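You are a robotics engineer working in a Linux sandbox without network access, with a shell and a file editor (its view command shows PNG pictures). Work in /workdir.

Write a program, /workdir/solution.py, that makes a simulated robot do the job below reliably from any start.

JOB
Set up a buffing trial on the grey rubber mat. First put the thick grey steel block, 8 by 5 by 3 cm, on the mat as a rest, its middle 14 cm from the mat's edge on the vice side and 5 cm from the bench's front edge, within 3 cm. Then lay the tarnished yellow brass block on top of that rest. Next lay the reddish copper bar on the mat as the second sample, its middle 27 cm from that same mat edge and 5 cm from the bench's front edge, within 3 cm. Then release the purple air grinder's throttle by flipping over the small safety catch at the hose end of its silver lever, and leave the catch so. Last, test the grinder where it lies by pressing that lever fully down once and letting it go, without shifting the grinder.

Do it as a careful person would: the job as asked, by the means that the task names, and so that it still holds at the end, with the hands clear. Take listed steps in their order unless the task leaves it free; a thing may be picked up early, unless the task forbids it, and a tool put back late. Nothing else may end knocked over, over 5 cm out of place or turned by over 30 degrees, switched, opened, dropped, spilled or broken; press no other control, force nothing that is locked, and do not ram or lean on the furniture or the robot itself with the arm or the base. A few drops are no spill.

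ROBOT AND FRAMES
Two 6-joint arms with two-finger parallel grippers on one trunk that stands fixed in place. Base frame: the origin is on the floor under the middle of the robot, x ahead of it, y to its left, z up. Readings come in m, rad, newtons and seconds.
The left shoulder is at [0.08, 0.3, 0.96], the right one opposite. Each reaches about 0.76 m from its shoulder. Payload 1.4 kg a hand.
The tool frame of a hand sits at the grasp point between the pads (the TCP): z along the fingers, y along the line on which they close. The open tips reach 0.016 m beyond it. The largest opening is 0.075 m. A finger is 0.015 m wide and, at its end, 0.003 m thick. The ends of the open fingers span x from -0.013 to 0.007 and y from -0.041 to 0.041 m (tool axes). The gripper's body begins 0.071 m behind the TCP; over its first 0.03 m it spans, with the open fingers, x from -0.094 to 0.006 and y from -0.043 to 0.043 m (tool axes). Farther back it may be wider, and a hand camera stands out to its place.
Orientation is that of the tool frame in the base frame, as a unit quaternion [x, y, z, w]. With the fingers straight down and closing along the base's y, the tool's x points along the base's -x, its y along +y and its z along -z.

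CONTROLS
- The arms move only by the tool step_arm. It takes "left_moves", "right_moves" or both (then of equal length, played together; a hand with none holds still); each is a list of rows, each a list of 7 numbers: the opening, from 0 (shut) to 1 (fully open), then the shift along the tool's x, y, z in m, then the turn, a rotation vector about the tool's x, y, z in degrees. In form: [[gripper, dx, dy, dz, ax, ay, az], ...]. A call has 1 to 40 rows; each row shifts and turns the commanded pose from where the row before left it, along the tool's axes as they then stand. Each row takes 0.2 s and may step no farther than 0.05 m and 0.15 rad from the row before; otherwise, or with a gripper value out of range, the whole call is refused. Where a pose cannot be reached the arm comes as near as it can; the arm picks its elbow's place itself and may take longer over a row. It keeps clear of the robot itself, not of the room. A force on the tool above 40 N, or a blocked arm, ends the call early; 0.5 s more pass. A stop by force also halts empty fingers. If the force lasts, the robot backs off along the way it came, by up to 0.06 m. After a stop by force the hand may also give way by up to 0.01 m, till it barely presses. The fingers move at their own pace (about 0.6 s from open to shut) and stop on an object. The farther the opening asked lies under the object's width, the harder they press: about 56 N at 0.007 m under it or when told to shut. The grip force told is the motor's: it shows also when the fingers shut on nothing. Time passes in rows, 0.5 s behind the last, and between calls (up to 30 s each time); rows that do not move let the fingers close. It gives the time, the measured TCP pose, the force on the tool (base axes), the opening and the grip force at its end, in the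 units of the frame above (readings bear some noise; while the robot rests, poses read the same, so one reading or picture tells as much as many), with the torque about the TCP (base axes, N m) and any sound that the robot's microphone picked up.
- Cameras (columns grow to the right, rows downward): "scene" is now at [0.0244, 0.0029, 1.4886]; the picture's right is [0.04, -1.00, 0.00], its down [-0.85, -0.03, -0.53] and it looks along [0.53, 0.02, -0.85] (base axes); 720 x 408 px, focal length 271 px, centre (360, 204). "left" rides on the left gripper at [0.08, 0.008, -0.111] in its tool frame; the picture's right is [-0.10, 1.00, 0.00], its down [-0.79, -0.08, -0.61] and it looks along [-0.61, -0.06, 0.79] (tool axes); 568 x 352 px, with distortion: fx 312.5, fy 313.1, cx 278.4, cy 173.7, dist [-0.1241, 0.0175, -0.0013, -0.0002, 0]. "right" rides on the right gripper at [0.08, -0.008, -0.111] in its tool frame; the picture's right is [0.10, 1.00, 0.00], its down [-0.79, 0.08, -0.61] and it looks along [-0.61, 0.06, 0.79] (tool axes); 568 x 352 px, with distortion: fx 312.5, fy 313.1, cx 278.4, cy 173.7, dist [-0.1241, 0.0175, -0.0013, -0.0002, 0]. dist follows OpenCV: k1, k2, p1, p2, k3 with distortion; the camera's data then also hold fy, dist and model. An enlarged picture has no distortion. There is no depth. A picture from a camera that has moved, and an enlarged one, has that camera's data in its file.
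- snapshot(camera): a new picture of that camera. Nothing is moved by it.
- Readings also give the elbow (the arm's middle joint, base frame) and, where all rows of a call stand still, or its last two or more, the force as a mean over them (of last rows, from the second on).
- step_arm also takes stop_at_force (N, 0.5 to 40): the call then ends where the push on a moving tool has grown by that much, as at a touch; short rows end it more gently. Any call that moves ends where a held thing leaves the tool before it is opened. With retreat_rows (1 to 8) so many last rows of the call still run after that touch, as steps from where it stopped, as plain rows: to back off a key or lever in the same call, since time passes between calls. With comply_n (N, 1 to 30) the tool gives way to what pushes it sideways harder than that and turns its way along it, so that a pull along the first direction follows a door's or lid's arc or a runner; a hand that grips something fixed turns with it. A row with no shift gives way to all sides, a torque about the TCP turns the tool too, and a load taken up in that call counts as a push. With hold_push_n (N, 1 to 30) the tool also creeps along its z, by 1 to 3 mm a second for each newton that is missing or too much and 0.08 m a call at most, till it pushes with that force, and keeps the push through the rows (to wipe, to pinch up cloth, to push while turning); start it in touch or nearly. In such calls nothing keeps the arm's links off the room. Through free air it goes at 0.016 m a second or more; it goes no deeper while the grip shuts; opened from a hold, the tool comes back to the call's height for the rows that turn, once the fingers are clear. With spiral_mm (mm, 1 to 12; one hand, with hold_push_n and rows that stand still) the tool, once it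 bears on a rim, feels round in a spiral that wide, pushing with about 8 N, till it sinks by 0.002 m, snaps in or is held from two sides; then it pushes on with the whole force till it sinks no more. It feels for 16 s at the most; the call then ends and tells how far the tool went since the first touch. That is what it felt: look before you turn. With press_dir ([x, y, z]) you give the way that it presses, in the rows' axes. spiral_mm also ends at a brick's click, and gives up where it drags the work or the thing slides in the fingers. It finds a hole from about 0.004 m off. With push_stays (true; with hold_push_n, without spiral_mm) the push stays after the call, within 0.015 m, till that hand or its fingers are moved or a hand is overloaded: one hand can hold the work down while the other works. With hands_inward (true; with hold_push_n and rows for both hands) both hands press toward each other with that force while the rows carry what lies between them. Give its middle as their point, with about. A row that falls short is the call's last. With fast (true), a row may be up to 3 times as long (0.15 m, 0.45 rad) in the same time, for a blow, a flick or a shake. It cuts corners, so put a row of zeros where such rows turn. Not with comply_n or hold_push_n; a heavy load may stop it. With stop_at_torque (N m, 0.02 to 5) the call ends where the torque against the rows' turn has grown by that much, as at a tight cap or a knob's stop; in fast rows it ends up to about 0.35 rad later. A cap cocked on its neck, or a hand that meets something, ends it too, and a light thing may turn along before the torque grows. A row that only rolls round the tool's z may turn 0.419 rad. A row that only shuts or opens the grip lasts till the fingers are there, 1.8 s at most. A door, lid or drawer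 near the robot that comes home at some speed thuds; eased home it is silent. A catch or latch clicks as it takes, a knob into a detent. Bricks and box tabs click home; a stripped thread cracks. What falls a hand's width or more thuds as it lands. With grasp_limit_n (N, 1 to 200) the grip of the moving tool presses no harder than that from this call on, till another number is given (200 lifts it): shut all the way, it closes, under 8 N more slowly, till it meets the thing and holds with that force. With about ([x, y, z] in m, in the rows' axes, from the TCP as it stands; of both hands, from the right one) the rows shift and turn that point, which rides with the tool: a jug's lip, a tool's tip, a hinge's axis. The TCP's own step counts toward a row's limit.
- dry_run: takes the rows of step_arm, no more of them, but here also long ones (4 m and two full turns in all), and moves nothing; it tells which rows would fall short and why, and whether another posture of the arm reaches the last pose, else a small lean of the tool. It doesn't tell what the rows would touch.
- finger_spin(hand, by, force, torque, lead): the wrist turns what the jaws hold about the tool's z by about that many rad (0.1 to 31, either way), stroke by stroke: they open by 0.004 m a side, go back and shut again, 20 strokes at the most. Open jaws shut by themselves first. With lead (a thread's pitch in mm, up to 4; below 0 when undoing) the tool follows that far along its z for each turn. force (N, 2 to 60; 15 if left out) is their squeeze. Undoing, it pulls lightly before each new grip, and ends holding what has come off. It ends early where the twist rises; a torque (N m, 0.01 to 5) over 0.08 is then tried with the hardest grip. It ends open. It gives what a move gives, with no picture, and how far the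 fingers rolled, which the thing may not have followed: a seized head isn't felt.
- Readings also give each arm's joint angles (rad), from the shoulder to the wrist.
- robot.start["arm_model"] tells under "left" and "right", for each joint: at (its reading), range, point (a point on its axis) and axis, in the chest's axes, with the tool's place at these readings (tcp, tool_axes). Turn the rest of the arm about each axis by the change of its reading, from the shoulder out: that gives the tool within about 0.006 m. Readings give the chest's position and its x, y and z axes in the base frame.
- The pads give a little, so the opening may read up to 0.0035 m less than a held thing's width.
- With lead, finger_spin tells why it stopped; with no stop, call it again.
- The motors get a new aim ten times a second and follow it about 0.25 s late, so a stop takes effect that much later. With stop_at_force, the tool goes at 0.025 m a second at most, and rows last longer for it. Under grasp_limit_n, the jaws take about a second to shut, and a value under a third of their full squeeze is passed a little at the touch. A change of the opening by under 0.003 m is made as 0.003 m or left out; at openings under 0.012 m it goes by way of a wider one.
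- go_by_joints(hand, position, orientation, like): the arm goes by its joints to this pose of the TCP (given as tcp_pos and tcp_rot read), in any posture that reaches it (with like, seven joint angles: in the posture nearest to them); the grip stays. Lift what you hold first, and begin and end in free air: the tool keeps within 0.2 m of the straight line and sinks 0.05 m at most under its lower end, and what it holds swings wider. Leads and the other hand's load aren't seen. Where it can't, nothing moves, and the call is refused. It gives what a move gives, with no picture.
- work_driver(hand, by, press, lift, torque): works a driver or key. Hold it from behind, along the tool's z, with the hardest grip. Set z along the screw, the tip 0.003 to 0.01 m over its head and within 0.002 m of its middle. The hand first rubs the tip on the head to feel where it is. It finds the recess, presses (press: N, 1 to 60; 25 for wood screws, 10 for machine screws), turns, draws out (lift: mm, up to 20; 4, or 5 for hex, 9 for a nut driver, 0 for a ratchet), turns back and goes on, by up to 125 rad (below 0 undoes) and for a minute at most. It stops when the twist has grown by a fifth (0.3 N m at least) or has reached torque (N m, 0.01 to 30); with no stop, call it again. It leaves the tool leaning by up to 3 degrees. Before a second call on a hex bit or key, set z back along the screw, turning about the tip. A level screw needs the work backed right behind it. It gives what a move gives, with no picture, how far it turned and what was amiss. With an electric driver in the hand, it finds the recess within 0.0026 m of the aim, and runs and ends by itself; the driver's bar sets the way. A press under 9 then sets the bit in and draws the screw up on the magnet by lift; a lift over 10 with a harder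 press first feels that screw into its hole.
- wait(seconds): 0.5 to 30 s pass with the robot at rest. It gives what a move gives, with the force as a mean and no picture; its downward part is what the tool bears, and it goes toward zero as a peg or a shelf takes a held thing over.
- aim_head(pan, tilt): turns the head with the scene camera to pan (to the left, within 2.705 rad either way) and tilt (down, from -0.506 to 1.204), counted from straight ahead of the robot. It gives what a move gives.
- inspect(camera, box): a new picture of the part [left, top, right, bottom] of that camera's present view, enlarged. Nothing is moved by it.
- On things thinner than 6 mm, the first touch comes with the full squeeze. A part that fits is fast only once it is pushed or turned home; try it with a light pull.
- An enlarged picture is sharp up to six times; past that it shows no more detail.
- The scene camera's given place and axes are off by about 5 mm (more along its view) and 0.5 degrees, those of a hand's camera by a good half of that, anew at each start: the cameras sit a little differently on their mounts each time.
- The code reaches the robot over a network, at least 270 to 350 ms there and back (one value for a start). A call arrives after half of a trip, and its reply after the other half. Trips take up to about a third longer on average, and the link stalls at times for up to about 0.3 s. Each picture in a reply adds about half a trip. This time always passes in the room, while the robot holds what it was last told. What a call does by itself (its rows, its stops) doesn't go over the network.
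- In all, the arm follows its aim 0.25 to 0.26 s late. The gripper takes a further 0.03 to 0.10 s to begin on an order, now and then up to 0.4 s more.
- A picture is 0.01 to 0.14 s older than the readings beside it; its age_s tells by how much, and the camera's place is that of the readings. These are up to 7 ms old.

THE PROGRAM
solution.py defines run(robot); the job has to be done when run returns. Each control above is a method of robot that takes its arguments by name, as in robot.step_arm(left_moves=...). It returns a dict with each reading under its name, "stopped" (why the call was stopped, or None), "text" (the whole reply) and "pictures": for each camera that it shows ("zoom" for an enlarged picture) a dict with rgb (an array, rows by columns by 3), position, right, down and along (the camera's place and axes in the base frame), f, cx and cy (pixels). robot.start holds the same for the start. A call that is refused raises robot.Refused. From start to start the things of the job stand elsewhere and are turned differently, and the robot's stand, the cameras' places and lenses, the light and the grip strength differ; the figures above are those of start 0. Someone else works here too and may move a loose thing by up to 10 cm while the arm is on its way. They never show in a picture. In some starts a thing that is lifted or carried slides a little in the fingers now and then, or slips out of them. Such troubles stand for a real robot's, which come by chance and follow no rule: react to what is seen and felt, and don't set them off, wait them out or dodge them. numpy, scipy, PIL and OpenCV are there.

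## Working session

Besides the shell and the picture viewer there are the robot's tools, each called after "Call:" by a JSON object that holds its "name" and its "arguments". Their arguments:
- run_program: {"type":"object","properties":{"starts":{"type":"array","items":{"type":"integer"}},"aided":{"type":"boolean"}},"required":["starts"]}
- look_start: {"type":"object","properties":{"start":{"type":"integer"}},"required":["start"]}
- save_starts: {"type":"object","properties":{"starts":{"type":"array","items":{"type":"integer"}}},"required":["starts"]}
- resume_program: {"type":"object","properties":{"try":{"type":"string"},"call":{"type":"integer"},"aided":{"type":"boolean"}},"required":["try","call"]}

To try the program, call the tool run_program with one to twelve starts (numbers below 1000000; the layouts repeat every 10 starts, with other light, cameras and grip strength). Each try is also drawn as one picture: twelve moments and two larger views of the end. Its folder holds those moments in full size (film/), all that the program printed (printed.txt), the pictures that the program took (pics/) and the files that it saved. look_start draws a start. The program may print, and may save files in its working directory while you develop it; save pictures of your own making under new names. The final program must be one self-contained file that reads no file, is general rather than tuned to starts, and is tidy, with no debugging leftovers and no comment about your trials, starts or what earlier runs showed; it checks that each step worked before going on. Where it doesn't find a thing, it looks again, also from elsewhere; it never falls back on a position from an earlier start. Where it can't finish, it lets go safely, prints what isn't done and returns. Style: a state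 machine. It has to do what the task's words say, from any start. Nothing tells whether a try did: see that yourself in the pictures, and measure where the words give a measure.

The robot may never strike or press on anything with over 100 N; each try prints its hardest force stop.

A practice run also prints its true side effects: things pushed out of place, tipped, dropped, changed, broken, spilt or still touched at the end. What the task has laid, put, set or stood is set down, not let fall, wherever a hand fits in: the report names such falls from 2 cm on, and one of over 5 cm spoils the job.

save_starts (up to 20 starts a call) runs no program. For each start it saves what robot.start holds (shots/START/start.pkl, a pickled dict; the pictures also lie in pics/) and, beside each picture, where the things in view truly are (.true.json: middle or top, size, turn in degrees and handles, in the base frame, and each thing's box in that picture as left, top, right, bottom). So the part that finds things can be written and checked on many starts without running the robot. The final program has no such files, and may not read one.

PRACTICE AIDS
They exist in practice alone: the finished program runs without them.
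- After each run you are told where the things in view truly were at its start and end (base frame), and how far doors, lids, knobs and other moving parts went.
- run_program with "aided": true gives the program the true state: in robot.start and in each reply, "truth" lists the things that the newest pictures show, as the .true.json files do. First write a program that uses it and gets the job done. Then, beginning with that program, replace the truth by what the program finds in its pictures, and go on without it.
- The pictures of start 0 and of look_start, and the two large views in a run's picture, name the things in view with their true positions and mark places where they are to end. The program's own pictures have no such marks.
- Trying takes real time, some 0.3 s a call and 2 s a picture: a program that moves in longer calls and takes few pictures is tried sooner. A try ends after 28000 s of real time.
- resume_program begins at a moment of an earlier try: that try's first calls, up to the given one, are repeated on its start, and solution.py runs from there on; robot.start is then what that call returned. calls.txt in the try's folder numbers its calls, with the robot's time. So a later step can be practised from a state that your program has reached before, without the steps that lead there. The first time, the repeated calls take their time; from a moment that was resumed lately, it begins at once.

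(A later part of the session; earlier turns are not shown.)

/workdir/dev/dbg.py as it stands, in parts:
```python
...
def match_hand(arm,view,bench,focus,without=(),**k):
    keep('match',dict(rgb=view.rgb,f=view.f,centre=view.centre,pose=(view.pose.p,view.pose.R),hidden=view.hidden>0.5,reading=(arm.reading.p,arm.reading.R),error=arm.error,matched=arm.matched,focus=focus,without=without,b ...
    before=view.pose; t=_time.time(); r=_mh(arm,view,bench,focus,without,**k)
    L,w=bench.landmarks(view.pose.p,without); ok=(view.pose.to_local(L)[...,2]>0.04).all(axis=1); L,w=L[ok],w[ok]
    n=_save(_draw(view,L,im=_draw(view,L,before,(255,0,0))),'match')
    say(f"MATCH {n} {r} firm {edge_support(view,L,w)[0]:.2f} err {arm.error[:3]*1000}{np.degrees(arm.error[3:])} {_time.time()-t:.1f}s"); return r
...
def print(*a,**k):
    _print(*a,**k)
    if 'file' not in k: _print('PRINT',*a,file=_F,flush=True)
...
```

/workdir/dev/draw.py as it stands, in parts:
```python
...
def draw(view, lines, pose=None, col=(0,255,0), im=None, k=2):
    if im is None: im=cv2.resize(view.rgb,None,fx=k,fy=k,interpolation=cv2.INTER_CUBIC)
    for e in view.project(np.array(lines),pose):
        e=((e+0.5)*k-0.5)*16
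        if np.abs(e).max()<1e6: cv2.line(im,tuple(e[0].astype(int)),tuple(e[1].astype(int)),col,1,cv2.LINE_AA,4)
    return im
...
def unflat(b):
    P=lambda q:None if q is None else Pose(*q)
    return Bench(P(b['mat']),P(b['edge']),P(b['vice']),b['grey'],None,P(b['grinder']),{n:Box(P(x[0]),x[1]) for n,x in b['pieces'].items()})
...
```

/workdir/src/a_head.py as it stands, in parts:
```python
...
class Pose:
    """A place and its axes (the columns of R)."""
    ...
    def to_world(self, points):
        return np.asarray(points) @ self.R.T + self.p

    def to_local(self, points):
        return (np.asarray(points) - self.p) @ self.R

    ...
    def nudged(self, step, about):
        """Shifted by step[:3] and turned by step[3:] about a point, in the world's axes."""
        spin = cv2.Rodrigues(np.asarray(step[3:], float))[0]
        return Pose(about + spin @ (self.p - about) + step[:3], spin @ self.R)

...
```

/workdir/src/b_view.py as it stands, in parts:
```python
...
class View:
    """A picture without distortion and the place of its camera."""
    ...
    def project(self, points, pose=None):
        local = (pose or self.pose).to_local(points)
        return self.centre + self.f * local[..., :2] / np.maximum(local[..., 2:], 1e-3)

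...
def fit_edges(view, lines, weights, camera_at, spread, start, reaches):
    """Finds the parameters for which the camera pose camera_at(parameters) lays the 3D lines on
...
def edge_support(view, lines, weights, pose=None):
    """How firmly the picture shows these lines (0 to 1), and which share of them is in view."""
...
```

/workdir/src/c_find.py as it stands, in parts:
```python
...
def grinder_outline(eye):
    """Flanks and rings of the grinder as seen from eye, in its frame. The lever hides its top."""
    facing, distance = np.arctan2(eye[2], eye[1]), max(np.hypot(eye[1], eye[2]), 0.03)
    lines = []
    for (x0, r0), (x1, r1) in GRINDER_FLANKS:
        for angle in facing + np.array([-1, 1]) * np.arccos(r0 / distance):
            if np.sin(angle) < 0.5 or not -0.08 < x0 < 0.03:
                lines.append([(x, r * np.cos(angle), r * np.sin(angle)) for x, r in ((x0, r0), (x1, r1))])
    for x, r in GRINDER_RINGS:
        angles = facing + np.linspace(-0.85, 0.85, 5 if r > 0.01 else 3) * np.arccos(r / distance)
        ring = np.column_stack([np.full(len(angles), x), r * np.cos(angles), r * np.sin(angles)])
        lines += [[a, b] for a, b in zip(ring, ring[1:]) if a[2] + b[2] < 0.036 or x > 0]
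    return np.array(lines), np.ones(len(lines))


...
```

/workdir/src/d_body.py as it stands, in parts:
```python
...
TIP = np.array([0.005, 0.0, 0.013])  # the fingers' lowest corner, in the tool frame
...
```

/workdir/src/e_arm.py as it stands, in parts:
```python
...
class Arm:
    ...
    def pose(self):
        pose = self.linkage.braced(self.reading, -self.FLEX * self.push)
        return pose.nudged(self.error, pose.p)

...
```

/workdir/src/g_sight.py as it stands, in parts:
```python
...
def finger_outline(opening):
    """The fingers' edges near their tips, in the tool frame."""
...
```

```bash
cd /workdir && cat src/f_bench.py src/g_sight.py
```

```text
# ---------------------------------------------------------------- the bench and the head camera

GOALS = {"steel": (0.05, -0.14), "copper": (0.05, -0.27)}


@dataclass
class Bench:
    """What has been seen, all in the head camera's reckoning."""
    mat: Pose
    edge: Pose
    vice: Pose
    grey: np.ndarray
    overview: View
    grinder: Pose = None
    pieces: dict = field(default_factory=dict)

    def level(self, points, margin=0.0):
        """The height of what lies flat under these points: bench, mat or the vice's plate."""
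        on_mat, on_plate = self.mat.to_local(points), self.vice.to_local(points)
        return np.select([(on_mat[..., 0] > -margin) & (on_mat[..., 1] < margin),
                          (on_plate[..., 0] < 0.185 + margin) & (np.abs(on_plate[..., 1]) < 0.104 + margin)],
                         [MAT_Z, BENCH_Z + 0.005], BENCH_Z)

    def support(self, name, box):
        """The height at which a piece rests here; with one end propped up, at its middle."""
        steel = self.pieces.get("steel")
        if name != "steel" and steel and (np.abs(steel.pose.to_local(box.pose.p)) < steel.size / 2)[:2].all():
            return steel.top
        middle = float(self.level(box.pose.p))
        return (middle + max(middle, self.level(box.corners(), -0.003).max())) / 2

    def goal(self, name):
        if name == "brass":
            return self.pieces["steel"].pose.p
        return self.edge.to_world((*GOALS[name], 0))

    def miss(self, name):
        return np.linalg.norm((self.pieces[name].pose.p - self.goal(name))[:2])

    def in_place(self, name):
        if name not in self.pieces or (name == "brass" and "steel" not in self.pieces):
            return False
        level = self.pieces["steel"].top if name == "brass" else MAT_Z
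        return abs(self.pieces[name].bottom - level) < 0.005 and self.miss(name) < (0.014 if name == "brass" else 0.02)

    def things(self, without=()):
        boxes = [box for name, box in self.pieces.items() if name not in without]
        if self.grinder and "grinder" not in without:
            boxes += grinder_boxes(self.grinder)
        return boxes + ([] if "vice" in without else vice_boxes(self.vice))

    def slab(self):
        return span_box(self.edge, (0, 1), (-1.2, 1.2), (-0.2, MAT_Z - BENCH_Z))

    def clutter(self):
        """The back of the bench, where other work stands."""
        return span_box(self.edge, (0.26, 1), (-1.2, 1.2), (0, 0.3))

    def landmarks(self, eye, without=()):
        """The edges that a camera at eye should see, and their weights."""
        plate = tuple(part[:2] for part in vice_outline(None))
        groups = {"mat": (self.mat, mat_outline), "vice": (self.vice, lambda _: split(*plate))}
        if self.grinder:
            groups["grinder"] = self.grinder, grinder_outline
        for name, box in self.pieces.items():
            groups[name] = box.pose, Box(flat_pose(0, 0, 0, 0), box.size).edges
        all_lines, all_weights = [], []
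        for name, (pose, outline) in groups.items():
            if name not in without:
                lines, weights = outline(pose.to_local(eye))
                lines = pose.to_world(lines)
                sights = np.linspace(lines.mean(axis=1), eye, 60)[1:]
                clear = np.ones(len(lines), bool)
                for box in self.things((name, *without)):
                    clear &= box.distance(sights).min(axis=0) > 0
                all_lines += list(lines[clear])
                all_weights += list(weights[clear])
        return np.array(all_lines).reshape(-1, 2, 3), np.array(all_weights)

    def grey_in(self, view):
        """The mat's grey in another camera, from how its colours differ from the head camera's."""
        points = level_grid(self.edge, np.arange(0.01, 0.24, 0.008), np.arange(-0.34, 0.2, 0.008))
        here, there = view.project(points), self.overview.project(points)
        both = view.shows(here) & self.overview.shows(there)
        if both.sum() < 30:
            return self.grey
        cast = sample(view.tones, here[both]) - sample(self.overview.tones, there[both])
        return self.grey + np.clip(np.median(cast, axis=0)[1:], -0.12, 0.12)

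    def settled(self, view, name, box):
        """The box slid along its line of sight until it rests on what is under it."""
        for _ in range(2):
            ray = box.pose.p - view.pose.p
            box = Box(box.pose.moved(ray * (self.support(name, box) - box.bottom) / ray[2]), box.size)
        return box

    def candidates(self, view, name, size, centre, radius, grey):
        """Places where the piece may lie in this picture, the likeliest first, with their fit."""
        poses = top_candidates(view, name, size, BENCH_Z + 0.004, centre, radius, grey, 7)
        if name != "steel" and "steel" in self.pieces:
            steel = self.pieces["steel"]
            poses += top_candidates(view, name, size, steel.top, steel.pose.p, 0.04, grey, 2)
        found = []
        for pose in poses:
            box, fit = fit_piece(view, name, self.settled(view, name, Box(pose, size)), grey)
            free = all(other.distance(box.pose.p) > 0.005 for other in self.things((name, "steel")))
            if free and self.edge.to_local(box.pose.p)[0] > 0:
                found.append((box, fit))
        return sorted(found, key=lambda entry: -entry[1])


class Head:
    """Surveys the bench with the head camera."""

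    PANS = (0.0, -0.25, 0.25, -0.6, 0.6)

    def __init__(self, robot):
        self.robot = robot
        self.wide = None

    def zoom(self, points):
        pixels, shape = self.wide.project(points), self.wide.shape
        half = shape / 2 * np.clip((np.ptp(pixels, axis=0) / shape).max(), 1 / 6, 1)
        middle = np.clip((pixels.min(axis=0) + pixels.max(axis=0)) / 2, half, shape - half)
        box = [int(side) for side in (*(middle - half), *(middle + half))]
        return View(self.robot.inspect(camera="scene", box=box)["pictures"]["zoom"])

    def overview(self, corner):
        return self.zoom(corner.to_world([(-0.03, -0.37, 0), (-0.03, 0.4, 0), (0.32, 0, 0)]))

    def find_bench(self):
        for pan in self.PANS:
            self.robot.aim_head(pan=pan, tilt=0.85)
            self.wide = View(self.robot.snapshot(camera="scene")["pictures"]["scene"])
            mat = find_mat_corner(self.wide)
            if not mat:
                continue
            view = self.overview(mat)
            mat, firm, _ = fit_flat(view, mat, mat_outline, (7, 3, 2))
            edge = find_bench_frame(view, mat)
            if firm < 0.6 or not edge:
                continue
            patch = level_grid(mat, np.arange(0.02, 0.25, 0.01), np.arange(-0.3, -0.02, 0.01))
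            grey = np.median(sample(view.tones, view.project(patch)), axis=(0, 1))[1:]
            vice = find_vice(view, edge, grey)
            if vice:
                close = self.zoom(vice.to_world([(-0.06, 0.06, 0.15), (0, -0.11, 0), (0.19, 0, 0.12)]))
                vice = fit_flat(close, vice, vice_outline, (8, 4, 2), (0.005, 0.005, 1e-5, 0.015))[0]
                return Bench(mat, edge, vice, grey, view)
        raise Setback("the mat and the vice were not found")

    def find_grinder(self, bench):
        rough = find_sleeve(bench.overview, bench.edge, bench.grey)
        if not rough:
            return None
        view = self.zoom(rough.to_world([(-0.2, 0, 0), (0.1, 0, 0)]))
        fits = [fit_flat(view, Pose(rough.p, yawed(rough.yaw + swing)), grinder_outline, (12, 8, 4, 2))
                for swing in np.linspace(-0.24, 0.24, 9)]
        pose, firm, _ = max(fits, key=lambda fit: fit[1])
        return pose if firm > 0.7 else None

    def confirm(self, bench, name, box):
        """A close look at where a piece is thought to be."""
        view = self.zoom(box.corners())
        for other, cover in bench.pieces.items():
            if other != name and cover.top > box.top + 0.005:
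                view.hide(cover.corners())
        box, _ = fit_piece(view, name, box, bench.grey, (12, 6, 3))
        return fit_piece(view, name, bench.settled(view, name, box), bench.grey, (4, 3, 2))

    def find_piece(self, bench, name):
        best = self.confirm(bench, name, bench.pieces[name]) if name in bench.pieces else (None, 0.0)
        for size in resting_sizes(name):
            if best[1] > 0.75:
                break
            found = bench.candidates(bench.overview, name, size, bench.edge.to_world((0.12, -0.03, 0)), 0.36, bench.grey)
            for box, fit in found[:2]:
                if fit > 0.4 and best[1] < 0.85:
                    best = max(best, self.confirm(bench, name, box), key=lambda entry: entry[1])
        return best[0] if best[1] > 0.55 else None

    def survey(self, bench):
        """Looks for the loose things anew; those not seen are struck off."""
        bench.overview = self.overview(bench.mat)
        bench.grinder = self.find_grinder(bench)
        for name in SIZES:
            box = self.find_piece(bench, name)
            bench.pieces.pop(name, None)
            if box:
                bench.pieces[name] = box


# ---------------------------------------------------------------- the hand cameras

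def finger_outline(opening):
    """The fingers' edges near their tips, in the tool frame."""
    lines = []
    for side in (-1, 1):
        inner = side * opening / 2
        lines += [[(0.006, inner + side * 0.0032, 0.011), (0.006, inner + side * 0.007, -0.015)],
                  [(-0.037, inner, -0.024), (-0.0055, inner, 0.011)]][::side]
    return np.array(lines)


def hand_picture(arm, box=None):
    """A picture from the hand and its camera's pose in the tool frame."""
    height, width = np.shape(arm.robot.start["pictures"][arm.side]["rgb"])[:2]
    view = View(arm.robot.inspect(camera=arm.side, box=box or [0, 0, width, height])["pictures"]["zoom"])
    return view, arm.reading.inverse() @ view.pose


def calibrate_mount(arm):
    """Finds where the camera sits on the hand, from the dark open fingers before a lighter ground."""
    view, camera = hand_picture(arm)
    lines = finger_outline(arm.width)
    points = np.linspace(lines[:, 0], lines[:, 1], 10, axis=1)
    ends = view.project(lines, camera)
    normals = unit(ends[:, 1] - ends[:, 0])[:, ::-1] * (-1, 1)
    others = ends.mean(axis=1)[[1, 0, 3, 2]]
    normals *= np.sign(((ends.mean(axis=1) - others) * normals).sum(axis=1))[:, None]
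    ticks = np.arange(-0.009, 0.0091, 0.0006)
    mounts = np.array(list(itertools.product(ticks, ticks, ticks)))
    pixels = view.project(points - mounts[:, None, None], camera)
    light = view.tones[..., 0]
    step = sample(light, pixels + 1.5 * normals[:, None]) - sample(light, pixels - 1.5 * normals[:, None])
    score = np.tanh(step / 0.4).mean(axis=(1, 2)) - 0.004 * ((mounts / 0.003) ** 2).sum(axis=1)
    if score.max() < 0.3:
        return False
    arm.mount = fit_edges(view, lines, np.ones(4), camera.moved, np.full(3, 0.003), mounts[score.argmax()], (2, 2))
    return True


def hand_view(arm):
    """The hand's picture at the pose now believed, with the hand itself masked out."""
    view, camera = hand_picture(arm)
    view.pose = arm.pose @ camera.moved(arm.mount)
    for side in (-1, 1):
        for upper, lower in zip(FINGER, FINGER[1:]):
            view.hide(arm.pose.to_world([(x, side * (arm.width / 2 + out), z) for z, far, thick in (upper, lower)
                                         for x in (0.006, far) for out in (0, thick)]))
    view.hide(arm.pose.to_world(list(itertools.product((-0.094, 0.008), (-0.06, 0.06), (-0.052, -0.1)))))
    return view


def likely_shifts(view, lines, weights, reach=50, count=4):
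    """The shifts in the picture that lay these lines best on its edges."""
    ends = view.project(lines)
    score = np.zeros((2 * reach + 1,) * 2, np.float32)
    for (a, b), weight in zip(ends, weights):
        length = np.linalg.norm(b - a)
        points = np.linspace(a, b, int(np.clip(length / 5, 2, 30)))
        points = points[view.shows(points, -reach / 2)]
        if len(points) > 1:
            normal = np.float32((b - a)[::-1] * (-1, 1) / length)
            slope = view.slopes[0] * normal[0] + view.slopes[1] * normal[1]
            slope *= 1 - view.hidden[..., None]
            patches = [cv2.getRectSubPix(slope, score.shape, tuple(point.tolist())) for point in points]
            firm = firmness(np.mean(patches, axis=0) * 0.6)
            score += weight * np.sqrt(len(points)) * ndimage.maximum_filter(firm, 5)
    score = cv2.GaussianBlur(score, (0, 0), 2)
    shifts = []
    for _ in range(count):
        row, column = np.unravel_index(score.argmax(), score.shape)
        shifts.append(np.array([column - reach, row - reach]))
        score[max(row - 8, 0):row + 9, max(column - 8, 0):column + 9] = 0
    return shifts


def match_hand(arm, view, bench, focus, without=()):
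    """Lays the known edges on the hand's picture and so corrects the hand's pose and the view's."""
    lines, weights = bench.landmarks(view.pose.p, without)
    ahead = (view.pose.to_local(lines)[..., 2] > 0.04).all(axis=1)
    lines, weights = lines[ahead], weights[ahead]
    weights = weights / (1 + (np.linalg.norm(lines.mean(axis=1) - focus, axis=1) / 0.25) ** 2)
    tcp, depth = arm.pose.p, view.pose.to_local(focus)[2]

    def camera_at(step):
        return view.pose.nudged(step, tcp)

    def attempt(start, spread, reaches):
        step = fit_edges(view, lines, weights, camera_at, spread, start, reaches)
        firm, seen = edge_support(view, lines, weights, camera_at(step))
        return firm - 0.004 * ((step / spread) ** 2).sum(), step

    fit, step = 0.0, None
    if arm.matched:
        fit, step = attempt(np.zeros(6), np.repeat((0.004, 0.015), 3), (7, 4, 2))
    if fit < 0.75:
        for shift in [np.zeros(2)] + likely_shifts(view, lines, weights):
            start = np.r_[-view.pose.R[:, :2] @ shift * depth / view.f, 0, 0, 0]
            fit, step = max((fit, step), attempt(start, np.repeat((0.01, 0.05), 3), (12, 8, 5, 3, 2)),
                            key=lambda entry: entry[0])
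    if fit < 0.55:
        return False
    arm.error = np.r_[arm.error[:3] + step[:3], turn_vector(turn(step[3:]) @ turn(arm.error[3:]))]
    arm.matched = True
    view.pose = camera_at(step)
    return True


def refind_piece(view, bench, name):
    """The piece where the hand's matched picture shows it; None if it is not near its known place."""
    known, grey = bench.pieces[name], bench.grey_in(view)
    best = fit_piece(view, name, known, grey, (4, 3, 2), spread=(0.004, 0.004, 1e-5, 0.06))
    if best[1] < 0.7:
        best = max([best] + bench.candidates(view, name, known.size, known.pose.p, 0.06, grey), key=lambda entry: entry[1])
    if best[1] < 0.6:
        return None
    found = best[0].pose
    return Box(Pose(found.p, yawed(known.pose.yaw + wrap(found.yaw - known.pose.yaw, np.pi))), known.size)


def refind_load(arm, view, load):
    """The held piece in the tool frame, after it may have slid or swung between the pads."""
    camera = arm.pose.inverse() @ view.pose
    lines, weights = load.edges(camera.p)

    def motion(state):
        return np.array([state[0], state[1], state[2], 0, state[3], 0])
    fits = []
    for sink in (0.0, 0.005):
        start = np.r_[arm.pose.R.T @ (-sink * UP), 0]
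        state = fit_edges(view, lines, weights, lambda state: camera.nudged(-motion(state), load.pose.p),
                          np.array([0.005, 0.001, 0.005, 0.1]), start, (12, 7, 4, 2))
        box = Box(load.pose.nudged(motion(state), load.pose.p), load.size)
        fits.append((edge_support(view, *box.edges(camera.p), camera)[0], box))
    firm, box = max(fits, key=lambda entry: entry[0])
    return box if firm > 0.6 else load
```

```bash
cd /workdir && cat src/h_plan.py src/j_job.py
```

```text
# ---------------------------------------------------------------- planning

TILTS = np.radians([15, 22, 29, 35, 40, 45, 49, 53])
LEANS = np.radians([0, -6, 6, -12, 12, -20, 20])
TIP_GAP = 0.003
STANDOFF = 0.06


@dataclass
class Grip:
    """A way to hold a piece: heading in quarter turns from its length, and tilt."""
    arm: Arm
    quarter: int
    tilt: float

    def width(self, size):
        return size[1 - self.quarter % 2]

    def opening(self, size):
        return min(FULL_OPENING, self.width(size) + 0.022)

    def poses(self, bench, boxes, lean=0.0):
        """Where the tool stands when it holds each of these boxes."""
        size, centres = boxes[0].size, np.array([box.pose.p for box in boxes])
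        R = aimed(np.array([box.pose.yaw for box in boxes]) + self.quarter * np.pi / 2, self.tilt, lean)
        half = self.opening(size) / 2
        floor = centres[:, 2] - size[2] / 2 + TIP_GAP
        for side in (-1, 1):
            floor = np.maximum(floor, bench.level(centres + side * half * R[..., 1], 0.006) + TIP_GAP / 2)
        top = centres[:, 2] + size[2] / 2
        tips = np.maximum(floor + half * abs(np.sin(lean)), top - 0.03)
        p = np.column_stack([centres[:, :2], (tips + top) / 2])
        return p + R[..., 2] * ((tips - (R @ TIP)[:, 2] - p[:, 2]) / R[:, 2, 2])[:, None], R

    def pose(self, bench, box, lean=0.0):
        return Pose(*(stack[0] for stack in self.poses(bench, [box], lean)))


@dataclass
class Move:
    name: str
    grip: Grip
    lean: float
    source: Box
    target: Box


def standing_off(pose, distance=STANDOFF):
    return pose.moved(-distance * pose.R[:, 2])


def contact_costs(arm, bench, p, R, opening, without):
    """How awkward it is to bring the fingertips to each pose along the tool's axis; inf if unsafe."""
    spare = np.minimum(arm.solve(p, R)[0], arm.solve(p - STANDOFF * R[..., 2], R)[0])
    costs, ok = np.full(len(p), np.inf), spare > 0.006
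    if ok.any():
        p, R, balls = p[ok], R[ok], hand_balls(opening)
        gap = clearance([bench.slab()], p, R, balls[balls[:, 2] < -0.06])
        for back in (0.0, STANDOFF / 2, STANDOFF):
            at = p - back * R[..., 2]
            gap = np.minimum(gap, clearance(bench.things(without), at, R, balls, arm.solve(at, R)[1], 0.02))
        behind = clearance([bench.clutter()], p, R, balls)
        costs[ok] = np.where(gap < 0.002, np.inf, (np.maximum(0.02 - gap, 0) / 0.006) ** 2
                             + (np.maximum(0.04 - spare[ok], 0) / 0.018) ** 2 + (np.minimum(behind, 0) / 0.015) ** 2)
    return costs


def grip_costs(bench, name, grips, boxes, lean=0.0):
    """A table of costs, grips by boxes."""
    without = (name, "steel") if boxes[0].bottom > MAT_Z + 0.01 else (name,)
    if name == "steel" and bench.in_place("brass"):
        without += ("brass",)
    return np.array([contact_costs(grip.arm, bench, *grip.poses(bench, boxes, lean), grip.opening(boxes[0].size), without)
                     + ((grip.tilt - 0.55) / 0.5) ** 2 + (lean / 0.1) ** 2 + grip.quarter % 2 for grip in grips])


def room_costs(bench, name, boxes):
    """How tight each box lies to the other things and to the bench's front edge."""
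    things = bench.things((name, "steel") if boxes[0].bottom > MAT_Z + 0.01 else (name, "brass"))
    costs = []
    for box in boxes:
        points = box_balls(box)[:, :3]
        gap = min(other.distance(points).min() for other in things)
        front = bench.edge.to_local(points)[:, 0].min()
        costs.append(np.inf if gap < 0.004 else (max(0.025 - gap, 0) / 0.009) ** 2 + (max(0.02 - front, 0) / 0.008) ** 2)
    return np.array(costs)


def lying(size, place, level, yaws):
    return [Box(flat_pose(*place[:2], level + size[2] / 2, yaw), size) for yaw in yaws]


def goal_boxes(bench, name):
    """The piece at its goal, turned every way, and what speaks against each."""
    size, yaws = bench.pieces[name].size, np.radians(np.arange(0, 360, 7.5))
    if name == "brass":
        steel = bench.pieces["steel"]
        boxes = lying(size, steel.pose.p, steel.top, steel.pose.yaw + yaws)
        return boxes, room_costs(bench, name, boxes) + 4 * np.sin(yaws) ** 2
    boxes = lying(size, bench.goal(name), MAT_Z, bench.edge.yaw + yaws)
    for box in boxes:
        overhang = 0.01 - bench.edge.to_local(box.corners())[:, 0].min()
        box.pose = box.pose.moved(max(overhang, 0) * bench.edge.R[:, 0])
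    return boxes, room_costs(bench, name, boxes)


def spare_boxes(bench, name):
    """Free places where the piece can wait, clear of the mat's side edge."""
    size, boxes = bench.pieces[name].size, []
    for x, y in itertools.product((0.06, 0.1), (0.14, 0.1, 0.06, -0.055, -0.21, -0.3)):
        place = bench.edge.to_world((x, y, 0))
        boxes += lying(size, place, float(bench.level(place)), np.radians(np.arange(0, 360, 15)))
    costs = room_costs(bench, name, boxes)
    return [box for box, cost in zip(boxes, costs) if cost < 6], costs[costs < 6]


def plan_move(bench, arms, name):
    """The best way to take a piece to its goal, or else to a place from which it can get there."""
    source = bench.pieces[name]
    grips = [Grip(arm, quarter, tilt) for arm in arms for quarter in range(4) for tilt in TILTS
             if source.size[1 - quarter % 2] < FULL_OPENING - 0.012]
    leaning = np.array([grip_costs(bench, name, grips, [source], lean)[:, 0] for lean in LEANS])
    picks = leaning.min(axis=0)[:, None]
    targets, costs = goal_boxes(bench, name)
    puts = grip_costs(bench, name, grips, targets) + costs
    total = picks + puts
    if total.min() > 10:
        stops, costs = spare_boxes(bench, name)
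        if stops:
            table = grip_costs(bench, name, grips, stops)
            relay = picks + table + costs + (table + puts.min(axis=1)[:, None]).min(axis=0)
            if relay.min() + 4 < total.min():
                total, targets = relay, stops
    if not np.isfinite(total.min()):
        raise Setback(f"no safe way was found to move the {name}")
    grip, target = np.unravel_index(total.argmin(), total.shape)
    return Move(name, grips[grip], LEANS[leaning[:, grip].argmin()], source, targets[target])


def plan_lookout(arm, bench, contact):
    """A pose with room to spare from which the hand's camera sees the place of contact."""
    heading, _, tilt = Rotation.from_matrix(contact.R).as_euler("ZXY")
    swings, dips, backs = np.array(list(itertools.product(np.linspace(-1.2, 1.2, 13), (0, -0.15, 0.15, -0.3), (0.1, 0.13)))).T
    R = aimed(heading + swings, wrap(np.pi - tilt) + dips)
    p = contact.p - backs[:, None] * R[..., 2]
    spare, forearm = arm.solve(p, R)
    gap = clearance(bench.things() + [bench.slab()], p, R, hand_balls(FULL_OPENING), forearm, 0.06)
    best = np.argmax(np.minimum(gap, 0.032) - 0.008 * np.abs(swings) - 0.01 * np.abs(dips) - 0.05 * backs - (spare < 0.005))
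    return Pose(p[best], R[best])


def plan_route(arm, bench, goal, load=None, without=()):
    """Poses that lead clear of everything to the goal; a load stays low and over the bench."""
    start = arm.pose
    balls = hand_balls(arm.width if load else max(arm.width, arm.opening))
    if load:
        balls = np.vstack([balls, box_balls(load)])
    things = bench.things(without) + [bench.slab()]

    def gaps(p, R):
        spare, forearm = arm.solve(p, R)
        gap = clearance(things, p, R, balls, forearm, 0.02 if arm.matched else 0.06)
        gap = np.minimum(gap, clearance([bench.clutter()], p, R, balls) + 0.04)
        off = load is not None and bench.edge.to_local(p)[:, 0] < 0.025
        return np.where((spare < 0) | off, -1.0, gap)

    first, last = (Rotation.from_matrix(pose.R).as_euler("ZXY") for pose in (start, goal))
    for angles, pose in ((first, start), (last, goal)):
        outward = np.arctan2(*(pose.p - arm.linkage.base)[1::-1])
        angles[0], angles[2] = outward + wrap(angles[0] - outward), wrap(np.pi - angles[2])
    nodes = [start, goal]
    distance = np.linalg.norm(goal.p - start.p)
    for share in np.linspace(0, 1, 3 + int(distance / 0.05)):
        twists = {0.0, 0.5, 1.0, share}
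        for twist, lift, back in itertools.product(twists, (0, 0.012, 0.025, 0.04, 0.06, 0.085, 0.12),
                                                   (-0.025, 0, 0.025) if load else (-0.05, 0, 0.05, 0.1)):
            heading, lean, tilt = first + twist * (last - first)
            place = start.p + share * (goal.p - start.p) + lift * UP - back * bench.edge.R[:, 0]
            nodes.append(Pose(place, aimed(heading, tilt, lean)))
    p, R = np.array([node.p for node in nodes]), np.array([node.R for node in nodes])
    room = gaps(p, R)
    apart = np.linalg.norm(p[:, None] - p, axis=-1)
    swing = np.arccos(np.clip((np.einsum("aij,bij->ab", R, R) - 1) / 2, -1, 1))
    height = (p[:, 2] - p[:2, 2].min()) * (25 if load else 0)
    costs = apart * (1 + (height[:, None] + height) / 2) + 0.04 * swing + 0.002
    costs[apart + 0.04 * swing > 0.08] = np.inf

    def eased(places):
        """Near the two ends, no more room is asked for than these have."""
        return (room[:2] + 0.25 * np.linalg.norm(places[:, None] - p[:2], axis=-1)).min(axis=1)

    for wanted in (0.02, 0.013, 0.007, 0.002):
        def passable(a, b):
            places, axes = between(a, b)
            return (gaps(places, axes) >= np.minimum(wanted, eased(places) - 0.002)).all()
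        kept = np.r_[0, 1, 2 + np.flatnonzero(room[2:] >= np.minimum(wanted + 0.002, eased(p[2:])))]
        route = cheapest_route([nodes[k] for k in kept], costs[np.ix_(kept, kept)], passable)
        if route:
            return route
    raise Setback(f"no clear way was found for the {arm.side} hand")


# ---------------------------------------------------------------- the job

class Job:
    """The state machine: each state is a method that returns the next state, or None at the end."""

    SETBACKS = 16

    def __init__(self, robot):
        self.head = Head(robot)
        self.arms = [Arm(robot, side) for side in ("left", "right")]
        self.bench = None
        self.move = None
        self.load = None
        self.arm = None

    def run(self):
        state, setbacks = self.begin, 0
        while state:
            try:
                state = state()
            except Setback as setback:
                print(f"{state.__name__}: {setback}")
                setbacks += 1
                state = self.recover if setbacks <= 0 else None

    # -- states

    def begin(self):
        for arm in self.arms:
            arm.withdraw()
            arm.set_opening(FULL_OPENING)
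            calibrate_mount(arm)
        self.bench = self.head.find_bench()
        return self.survey

    def survey(self):
        self.head.survey(self.bench)
        for name in SIZES:
            if not self.bench.in_place(name):
                if name not in self.bench.pieces:
                    raise Setback(f"the {name} is not to be seen")
                self.move = plan_move(self.bench, self.arms, name)
                self.arm = self.move.grip.arm
                return self.reach
        return None

    def reach(self):
        move, arm = self.move, self.arm
        arm.set_opening(move.grip.opening(move.source.size))
        self.travel(plan_lookout(arm, self.bench, self.pick_pose()))
        self.sight_piece(move.name)
        self.travel(standing_off(self.pick_pose()))
        self.sight_piece(move.name)
        return self.grip

    def grip(self):
        move, arm, contact = self.move, self.arm, self.pick_pose()
        arm.approach(contact)
        box = self.bench.pieces[move.name]
        level = move.grip.pose(self.bench, box)
        arm.set_opening(0.0)
        self.load = Box(level.inverse() @ box.pose, box.size)
        self.check_hold()
        raised = level.moved(0.028 * UP)
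        arm.follow([level.moved(0.006 * UP)], 0.001, push=9.81 * DENSITIES[move.name] * box.size.prod() * UP)
        arm.follow([raised], 0.008)
        arm.settle(raised, 0.004)
        self.check_hold()
        return self.carry

    def carry(self):
        move, arm = self.move, self.arm
        over = self.put_pose().moved(0.028 * UP)
        self.travel(standing_off(over, 0.04))
        self.check_hold()
        view = hand_view(arm)
        self.load = refind_load(arm, view, self.load)
        view.hide(arm.pose.to_world(self.load.corners()), 6)
        if not match_hand(arm, view, self.bench, move.target.pose.p, (move.name,)):
            raise Setback("the hand's picture does not match the bench")
        return self.lay

    def lay(self):
        move, arm, contact = self.move, self.arm, self.put_pose()
        over = contact.moved(0.015 * UP)
        arm.follow([over], 0.01)
        arm.settle(over, 0.002)
        self.check_hold()
        arm.close_in(contact.moved(-0.002 * UP), step=0.003)
        arm.relax()
        self.load = None
        self.bench.pieces[move.name] = move.target
        arm.set_opening(move.grip.opening(move.source.size))
        arm.follow([standing_off(arm.pose).moved(0.01 * UP)], 0.012)
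        return self.clear

    def clear(self):
        self.travel(self.arm.parked())
        self.arm.matched = False
        return self.survey

    def recover(self):
        return None

    # -- shared by the states

    def pick_pose(self):
        return self.move.grip.pose(self.bench, self.bench.pieces[self.move.name], self.move.lean)

    def put_pose(self):
        move = self.move
        pose = move.grip.pose(self.bench, move.target)
        held = Box(pose @ self.load.pose, self.load.size)
        shift = move.target.pose.p - held.pose.p
        shift[2] = move.target.bottom - held.corners()[:, 2].min()
        return pose.moved(shift)

    def travel(self, goal):
        without = (self.move.name,) if self.load else ()
        self.arm.follow(plan_route(self.arm, self.bench, goal, self.load, without), 0.018 if self.load else 0.03)

    def sight_piece(self, name):
        known, view = self.bench.pieces[name], hand_view(self.arm)
        if not match_hand(self.arm, view, self.bench, known.pose.p):
            raise Setback("the hand's picture does not match the bench")
        found = refind_piece(view, self.bench, name)
        if not found or np.linalg.norm(found.pose.p - known.pose.p) > 0.012:
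            raise Setback(f"the {name} is no longer where it was")
        self.bench.pieces[name] = found

    def check_hold(self):
        if abs(self.arm.width + 0.001 - self.move.grip.width(self.load.size)) > 0.006:
            self.load = None
            raise Setback(f"the {self.move.name} is not in the hand")


def run(robot):
    Job(robot).run()
```

```bash
cd /workdir && cat dev/py.sh dev/draw.py; cat > /tmp/t1.py <<'EOF'
import pickle,sys
from PIL import Image
L=pickle.load(open('/workdir/runs/016_start2/log.pkl','rb'))
def mk(r):
    v=View(dict(rgb=r['rgb'],f=r['f'],cx=r['centre'][0]+.5,cy=r['centre'][1]+.5,position=r['pose'][0],right=r['pose'][1][:,0],down=r['pose'][1][:,1],along=r['pose'][1][:,2]))
    if 'hidden' in r: v.hidden=r['hidden'].astype(np.float32)
    return v
b=[r for t,r in L if t=='match'][-1]['bench']; g=Pose(*b['grinder'])
lever=np.array([(0.028,0.043),(-0.034,0.036),(-0.044,0.029),(-0.077,0.027)])
ims=[]
for t,r in L:
    if t in('c0','c1','c'):
        v=mk(r); hand=Pose(*r['hand'])
        lines,w=grinder_outline(g.to_local(v.pose.p)); 
        ex=[[(a[0],y,a[1]),(c[0],y,c[1])] for a,c in zip(lever,lever[1:]) for y in(-.006,.006)]+[[(-0.061,y,0.027),(-0.067,y,0.051)] for y in (-.0045,.0045)]
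        S=3
        im=cv2.resize(v.rgb,None,fx=S,fy=S,interpolation=cv2.INTER_CUBIC)
        def dr(L,col,pose=None):
            for e in v.project(L,pose):
                e=(e+.5)*S-.5
                cv2.line(im,tuple((e[0]*16).astype(int)),tuple((e[1]*16).astype(int)),col,1,cv2.LINE_AA,4)
        dr(g.to_world(lines),(0,255,0)); dr(g.to_world(ex),(255,0,0))
        w={'c0':.02,'c1':.0035,'c':.0035}[t]
        dr(hand.to_world(finger_outline(w)),(0,255,255))
        for s in(-1,1):
            p=(v.project(hand.to_world(TIP+(0,s*w/2,0)))+.5)*S; cv2.circle(im,tuple(p.astype(int)),3,(255,255,0),-1)
        ims.append(im[::-1,::-1][450:1056,250:1350])
        print(t,g.to_local(v.pose.p)*1000)
Image.fromarray(np.vstack(ims[:2])).save('/tmp/a.png')
EOF
dev/py.sh /tmp/t1.py
```

```text
#!/bin/bash
# usage: py.sh script.py [args]
cd /workdir; s=$1; shift
cat src/*.py dev/draw.py $s > /tmp/_run_$$.py; python /tmp/_run_$$.py "$@"
import pickle, json, time, sys
from PIL import Image
np.set_printoptions(precision=4, suppress=True, linewidth=200)
def draw(view, lines, pose=None, col=(0,255,0), im=None, k=2):
    if im is None: im=cv2.resize(view.rgb,None,fx=k,fy=k,interpolation=cv2.INTER_CUBIC)
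    for e in view.project(np.array(lines),pose):
        e=((e+0.5)*k-0.5)*16
        if np.abs(e).max()<1e6: cv2.line(im,tuple(e[0].astype(int)),tuple(e[1].astype(int)),col,1,cv2.LINE_AA,4)
    return im
def sheet(ims,cols,path='/tmp/a.png'):
    w=max(i.shape[1] for i in ims); h=max(i.shape[0] for i in ims)
    M=np.zeros((h*((len(ims)+cols-1)//cols),w*cols,3),np.uint8)
    for k,i in enumerate(ims): M[(k//cols)*h:(k//cols)*h+i.shape[0],(k%cols)*w:(k%cols)*w+i.shape[1]]=i
    Image.fromarray(M).save(path)
NAMES={'steel':'rough steel block','brass':'tarnished brass block','copper':'tarnished copper bar'}
def true_box(truth,name):
    t=[t for t in truth if t['name']==NAMES[name]]
    if not t: return None
    t=t[0]
    return Box(Pose(np.array(t['centre']),yawed(np.radians(t['yaw']))),np.array(t['size']))
import glob, os
def load_pic(path):
    d=json.load(open(path[:-4]+'.json')); d['rgb']=np.array(Image.open(path).convert('RGB')); return d
def layout(k):
    T={}
    for kk in (k%10,k%10+10):
        for c in ['scene','left','right']:
            for t in json.load(open(f'/workdir/shots/{kk}/pics/000_{c}.true.json'))['things']:
                if 'centre' in t: T.setdefault(t['name'],t)
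    return list(T.values())
def stand(k):
    m=[t for t in layout(k) if t['name']=='rubber bench mat'][0]['centre']
    return np.array([m[0]-0.631,m[1]+0.244,0])
class FakeArm:
    pose=Arm.pose
def unflat(b):
    P=lambda q:None if q is None else Pose(*q)
    return Bench(P(b['mat']),P(b['edge']),P(b['vice']),b['grey'],None,P(b['grinder']),{n:Box(P(x[0]),x[1]) for n,x in b['pieces'].items()})
def matches(run):
    out=[]
    for tag,m in pickle.load(open(sorted(glob.glob(f'/workdir/runs/*{run}'))[-1]+'/log.pkl','rb')):
        if tag!='match': continue
        p,R=m['pose']; v=View(dict(rgb=m['rgb'],f=m['f'],cx=m['centre'][0]+.5,cy=m['centre'][1]+.5,position=p,right=R[:,0],down=R[:,1],along=R[:,2])); v.hidden=m['hidden'].astype(np.float32)
        a=FakeArm(); a.reading=Pose(*m['reading']); a.error=m['error']; a.matched=m['matched']; a.side=m['side']; a.mount=m['mount']; a.width=m['width']
        out.append((a,v,unflat(m['bench']),m['focus'],m['without']))
    return out
c0 [-58.3613 134.5019  55.0158]
c1 [-56.0831 134.3189  55.8024]
c [-48.9    132.8105  56.6001]
```

View /tmp/a.png

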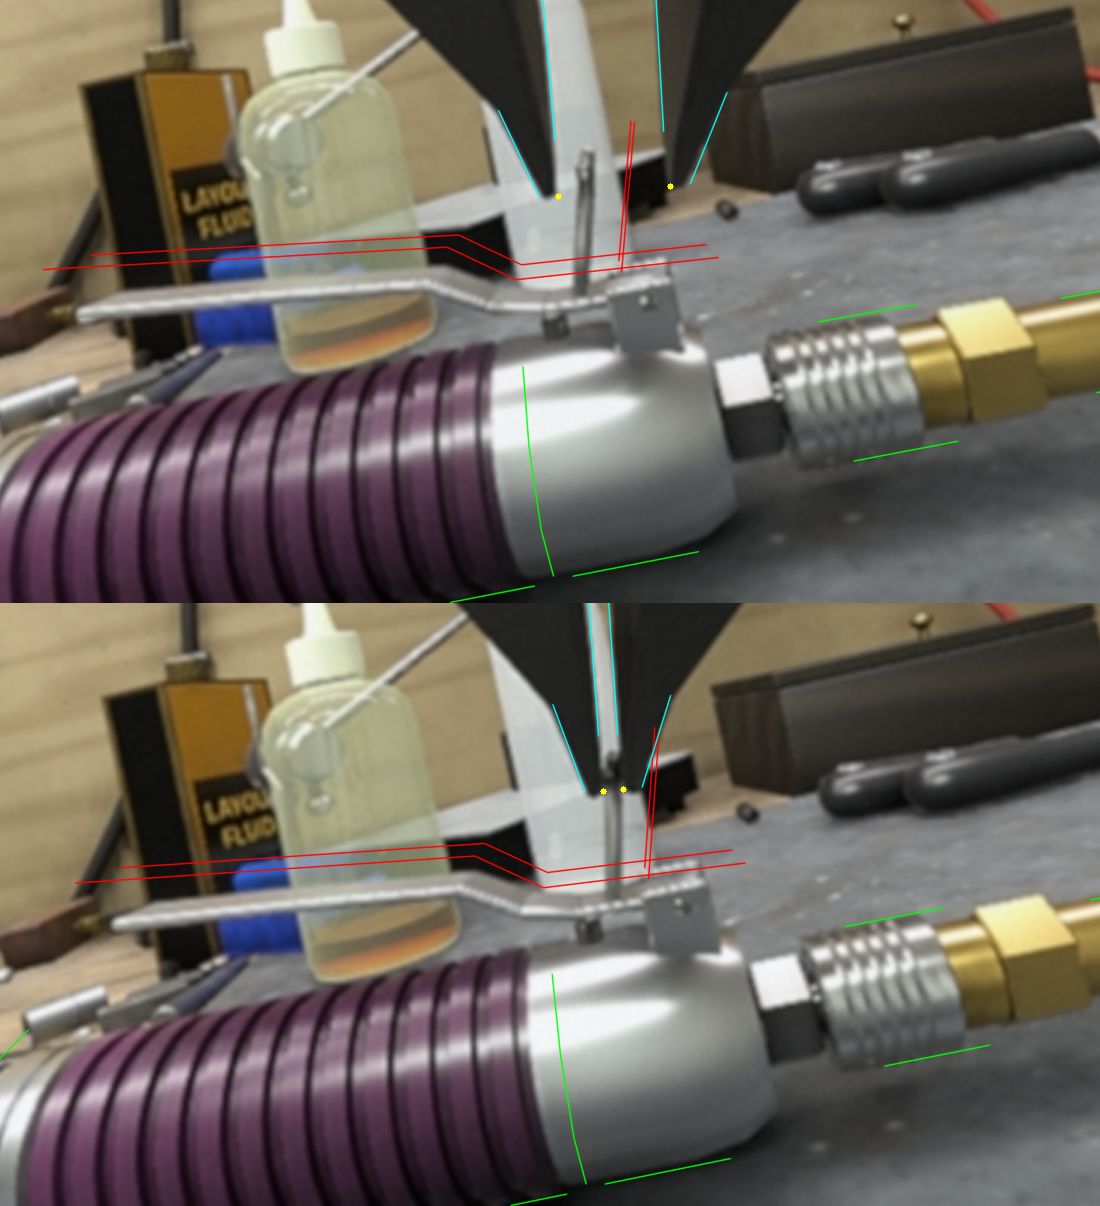

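```bash
cd /workdir && python - <<'EOF'
import re
p='src/c_find.py'; s=open(p).read()
s=s.replace('''            if np.sin(angle) < 0.5 or not -0.08 < x0 < 0.03:
''','''            if np.sin(angle) < 0.5 or not -0.08 < x0 < 0.03 or (np.sin(facing) < 0.55 and x0 > -0.05):
''')
open(p,'w').write(s)
EOF
cat > /tmp/t1.py <<'EOF'
import pickle,sys
from PIL import Image
L=pickle.load(open('/workdir/runs/016_start2/log.pkl','rb'))
def mk(r):
    v=View(dict(rgb=r['rgb'],f=r['f'],cx=r['centre'][0]+.5,cy=r['centre'][1]+.5,position=r['pose'][0],right=r['pose'][1][:,0],down=r['pose'][1][:,1],along=r['pose'][1][:,2]))
    if 'hidden' in r: v.hidden=r['hidden'].astype(np.float32)
    return v
b=unflat([r for t,r in L if t=='match'][-1]['bench']); g=b.grinder
lever=np.array([(0.028,0.043),(-0.034,0.036),(-0.044,0.029),(-0.077,0.027)])
ims=[]
for t,r in L:
    if t in('c0','c1','c'):
        v=mk(r); hand=Pose(*r['hand'])
        class A: pass
        a=A(); a.pose=hand; a.error=np.zeros(6); a.matched=True
        ok=match_hand(a,v,b,g.to_world((-0.06,0,0.03)))
        hand=hand.nudged(a.error,hand.p)
        print(ok,a.error[:3]@g.R*1000,np.degrees(a.error[3:])@g.R,g.to_local(hand.to_world(TIP))*1000)
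        lines,w=grinder_outline(g.to_local(v.pose.p)); 
        ex=[[(a[0],y,a[1]),(c[0],y,c[1])] for a,c in zip(lever,lever[1:]) for y in(-.006,.006)]+[[(-0.061,y,0.027),(-0.067,y,0.051)] for y in (-.0045,.0045)]
        S=3
        im=cv2.resize(v.rgb,None,fx=S,fy=S,interpolation=cv2.INTER_CUBIC)
        def dr(L,col,pose=None):
            for e in v.project(L,pose):
                e=(e+.5)*S-.5
                cv2.line(im,tuple((e[0]*16).astype(int)),tuple((e[1]*16).astype(int)),col,1,cv2.LINE_AA,4)
        dr(g.to_world(lines),(0,255,0)); dr(g.to_world(ex),(255,0,0))
        w={'c0':.02,'c1':.0035,'c':.0035}[t]
        dr(hand.to_world(finger_outline(w)),(0,255,255))
        ims.append(im[::-1,::-1][500:1056,0:1700])
        print(t,g.to_local(v.pose.p)*1000)
Image.fromarray(np.vstack([ims[0],ims[2]])).save('/tmp/a.png')
EOF
dev/py.sh /tmp/t1.py
```

```text
True [-8.2837  8.0491  4.7452] [ 0.464  -0.5574 -0.8391] [-70.5345   2.8062  43.8592]
c0 [-64.7537 142.4281  60.8885]
True [-6.1439  6.5597  4.0227] [ 0.3836 -0.6402 -1.1278] [-64.0598   1.304   45.1944]
c1 [-59.6654 140.7712  60.7574]
True [-4.2473  4.3336  2.6247] [ 0.1905 -0.2413  1.5279] [-63.904   -2.591   47.4202]
c [-56.6788 137.2791  59.6863]
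```

View /tmp/a.png

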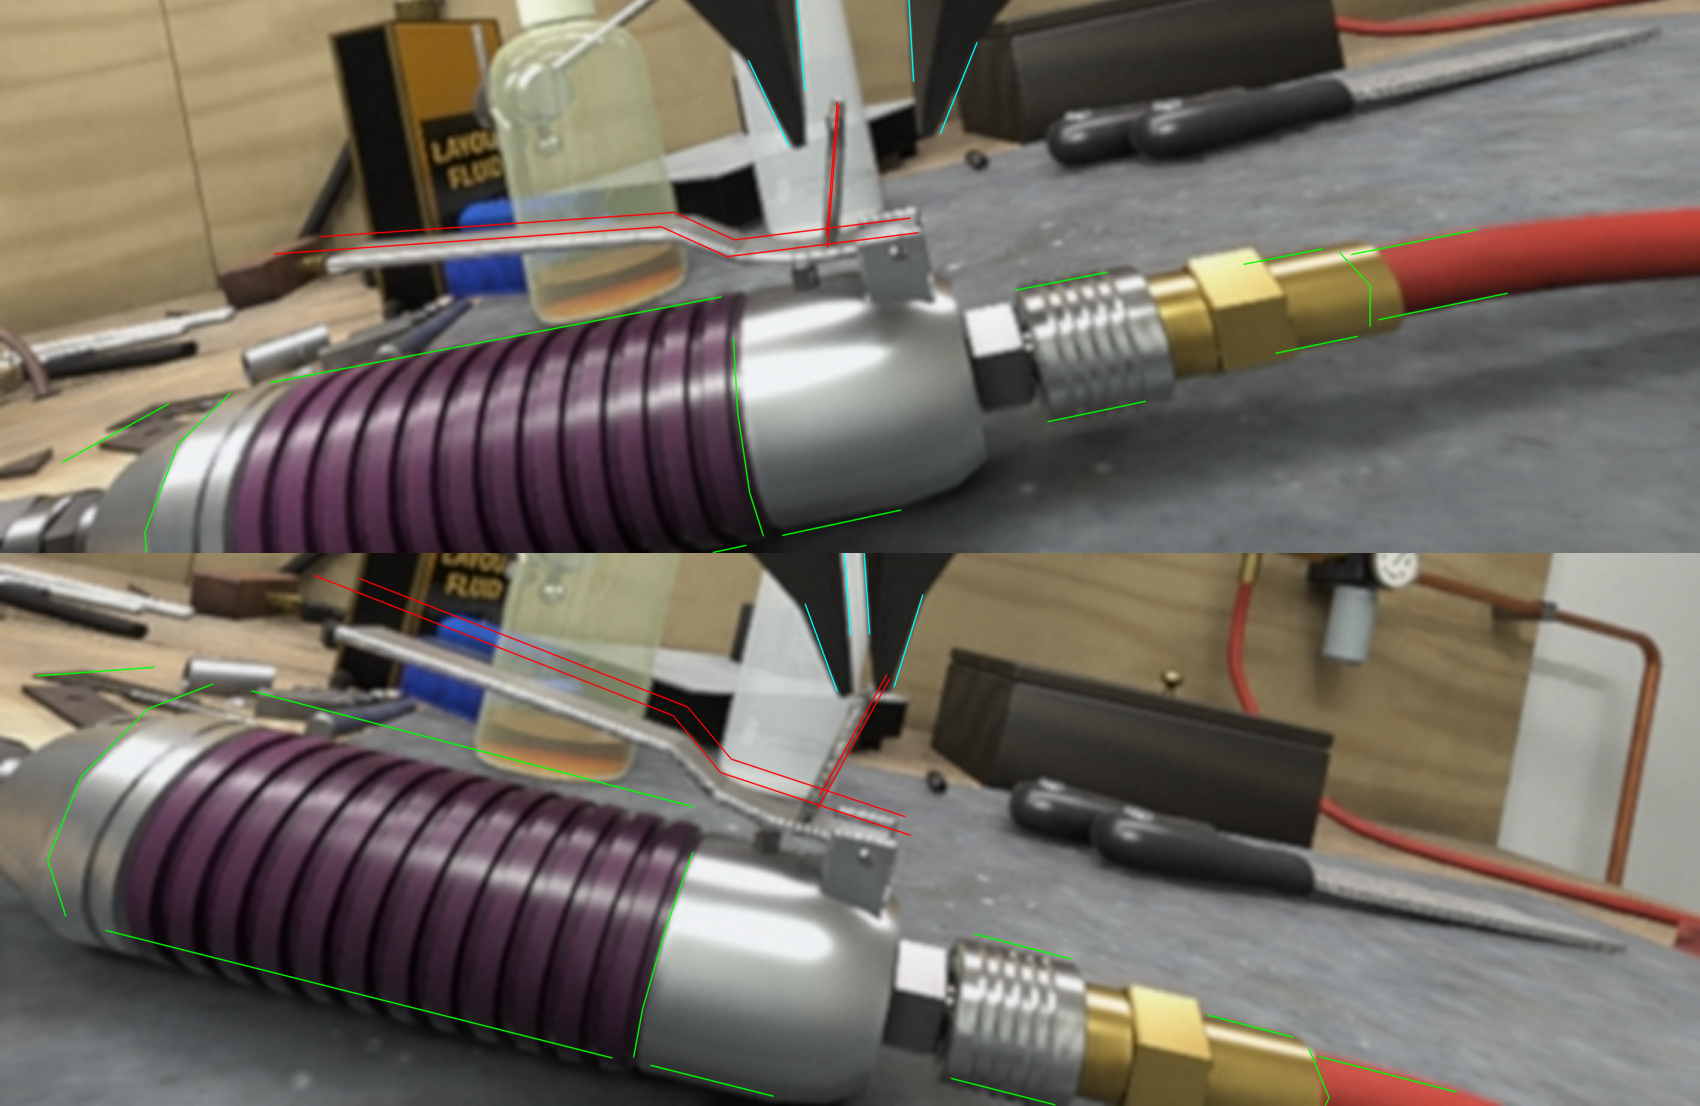

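```bash
cd /workdir && cat > /tmp/t1.py <<'EOF'
L=pickle.load(open('/workdir/runs/016_start2/log.pkl','rb'))
def mk(r):
    v=View(dict(rgb=r['rgb'],f=r['f'],cx=r['centre'][0]+.5,cy=r['centre'][1]+.5,position=r['pose'][0],right=r['pose'][1][:,0],down=r['pose'][1][:,1],along=r['pose'][1][:,2]))
    if 'hidden' in r: v.hidden=r['hidden'].astype(np.float32)
    return v
b=unflat([r for t,r in L if t=='match'][-1]['bench']); g=b.grinder
lever=np.array([(0.028,0.043),(-0.034,0.036),(-0.044,0.029),(-0.077,0.027)])
ims=[]
for t,r in L:
    if t in('c0','c1','c'):
        v=mk(r); hand=Pose(*r['hand']); focus=g.to_world((-0.06,0,0.03)); tcp=hand.p
        lines,w=grinder_outline(g.to_local(v.pose.p)); lines=g.to_world(lines)
        cam=lambda s:v.pose.nudged(s,tcp)
        res=[]
        for yaw in np.linspace(-.2,.2,9):
          for dx in(-.008,0,):
            st=np.r_[g.R@(dx,0,.004),0,0,yaw]
            s=fit_edges(v,lines,w,cam,np.repeat((.01,.1),3),st,(12,8,5,3,2))
            res.append((edge_support(v,lines,w,cam(s))[0],s))
        res.sort(key=lambda e:-e[0])
        for f,s in res[:3]: print(t,round(f,3),s[:3]@g.R*1000,np.degrees(s[3:])@g.R)
        s=res[0][1]; hand=hand.nudged(s,tcp); v.pose=cam(s); print('tip',g.to_local(hand.to_world(TIP))*1000)
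        ex=[[(a[0],y,a[1]),(c[0],y,c[1])] for a,c in zip(lever,lever[1:]) for y in(-.006,.006)]+[[(-0.061,y,0.027),(-0.067,y,0.051)] for y in (-.0045,.0045)]
        im=draw(v,lines,k=3); draw(v,g.to_world(ex),col=(255,0,0),im=im,k=3)
        ims.append(im[::-1,::-1][500:1056,0:1700])
Image.fromarray(np.vstack([ims[0],ims[2]])).save('/tmp/a.png')
EOF
dev/py.sh /tmp/t1.py
```

```text
c0 0.945 [-9.8626  3.7458  5.6844] [ 6.4202 -3.0054  5.2164]
c0 0.936 [ -7.2437 -11.4603   2.329 ] [16.9461 -1.1817  0.5328]
c0 0.936 [ -7.1794 -11.6041   2.2978] [17.0834 -1.155   0.4764]
tip [-70.8706  -0.0827  44.1753]
c1 0.949 [ -5.9916 -13.1926   1.3354] [17.2543 -1.37    0.5579]
c1 0.949 [ -6.0068 -12.9562   1.391 ] [17.0081 -1.366   0.5327]
c1 0.946 [ -6.0481 -12.1969   1.5369] [16.2214 -1.4128  0.5501]
tip [-63.5344 -14.6968  40.8734]
c 0.93 [-7.6719 21.8463  8.3833] [-4.4598 -1.6976  3.8591]
c 0.929 [-7.7109 21.5565  8.1814] [-4.4122 -1.7505  3.9379]
c 0.906 [-5.6183 -9.7657  6.9907] [17.0167 -1.5757  2.7695]
tip [-66.7156  13.9058  53.737 ]
```

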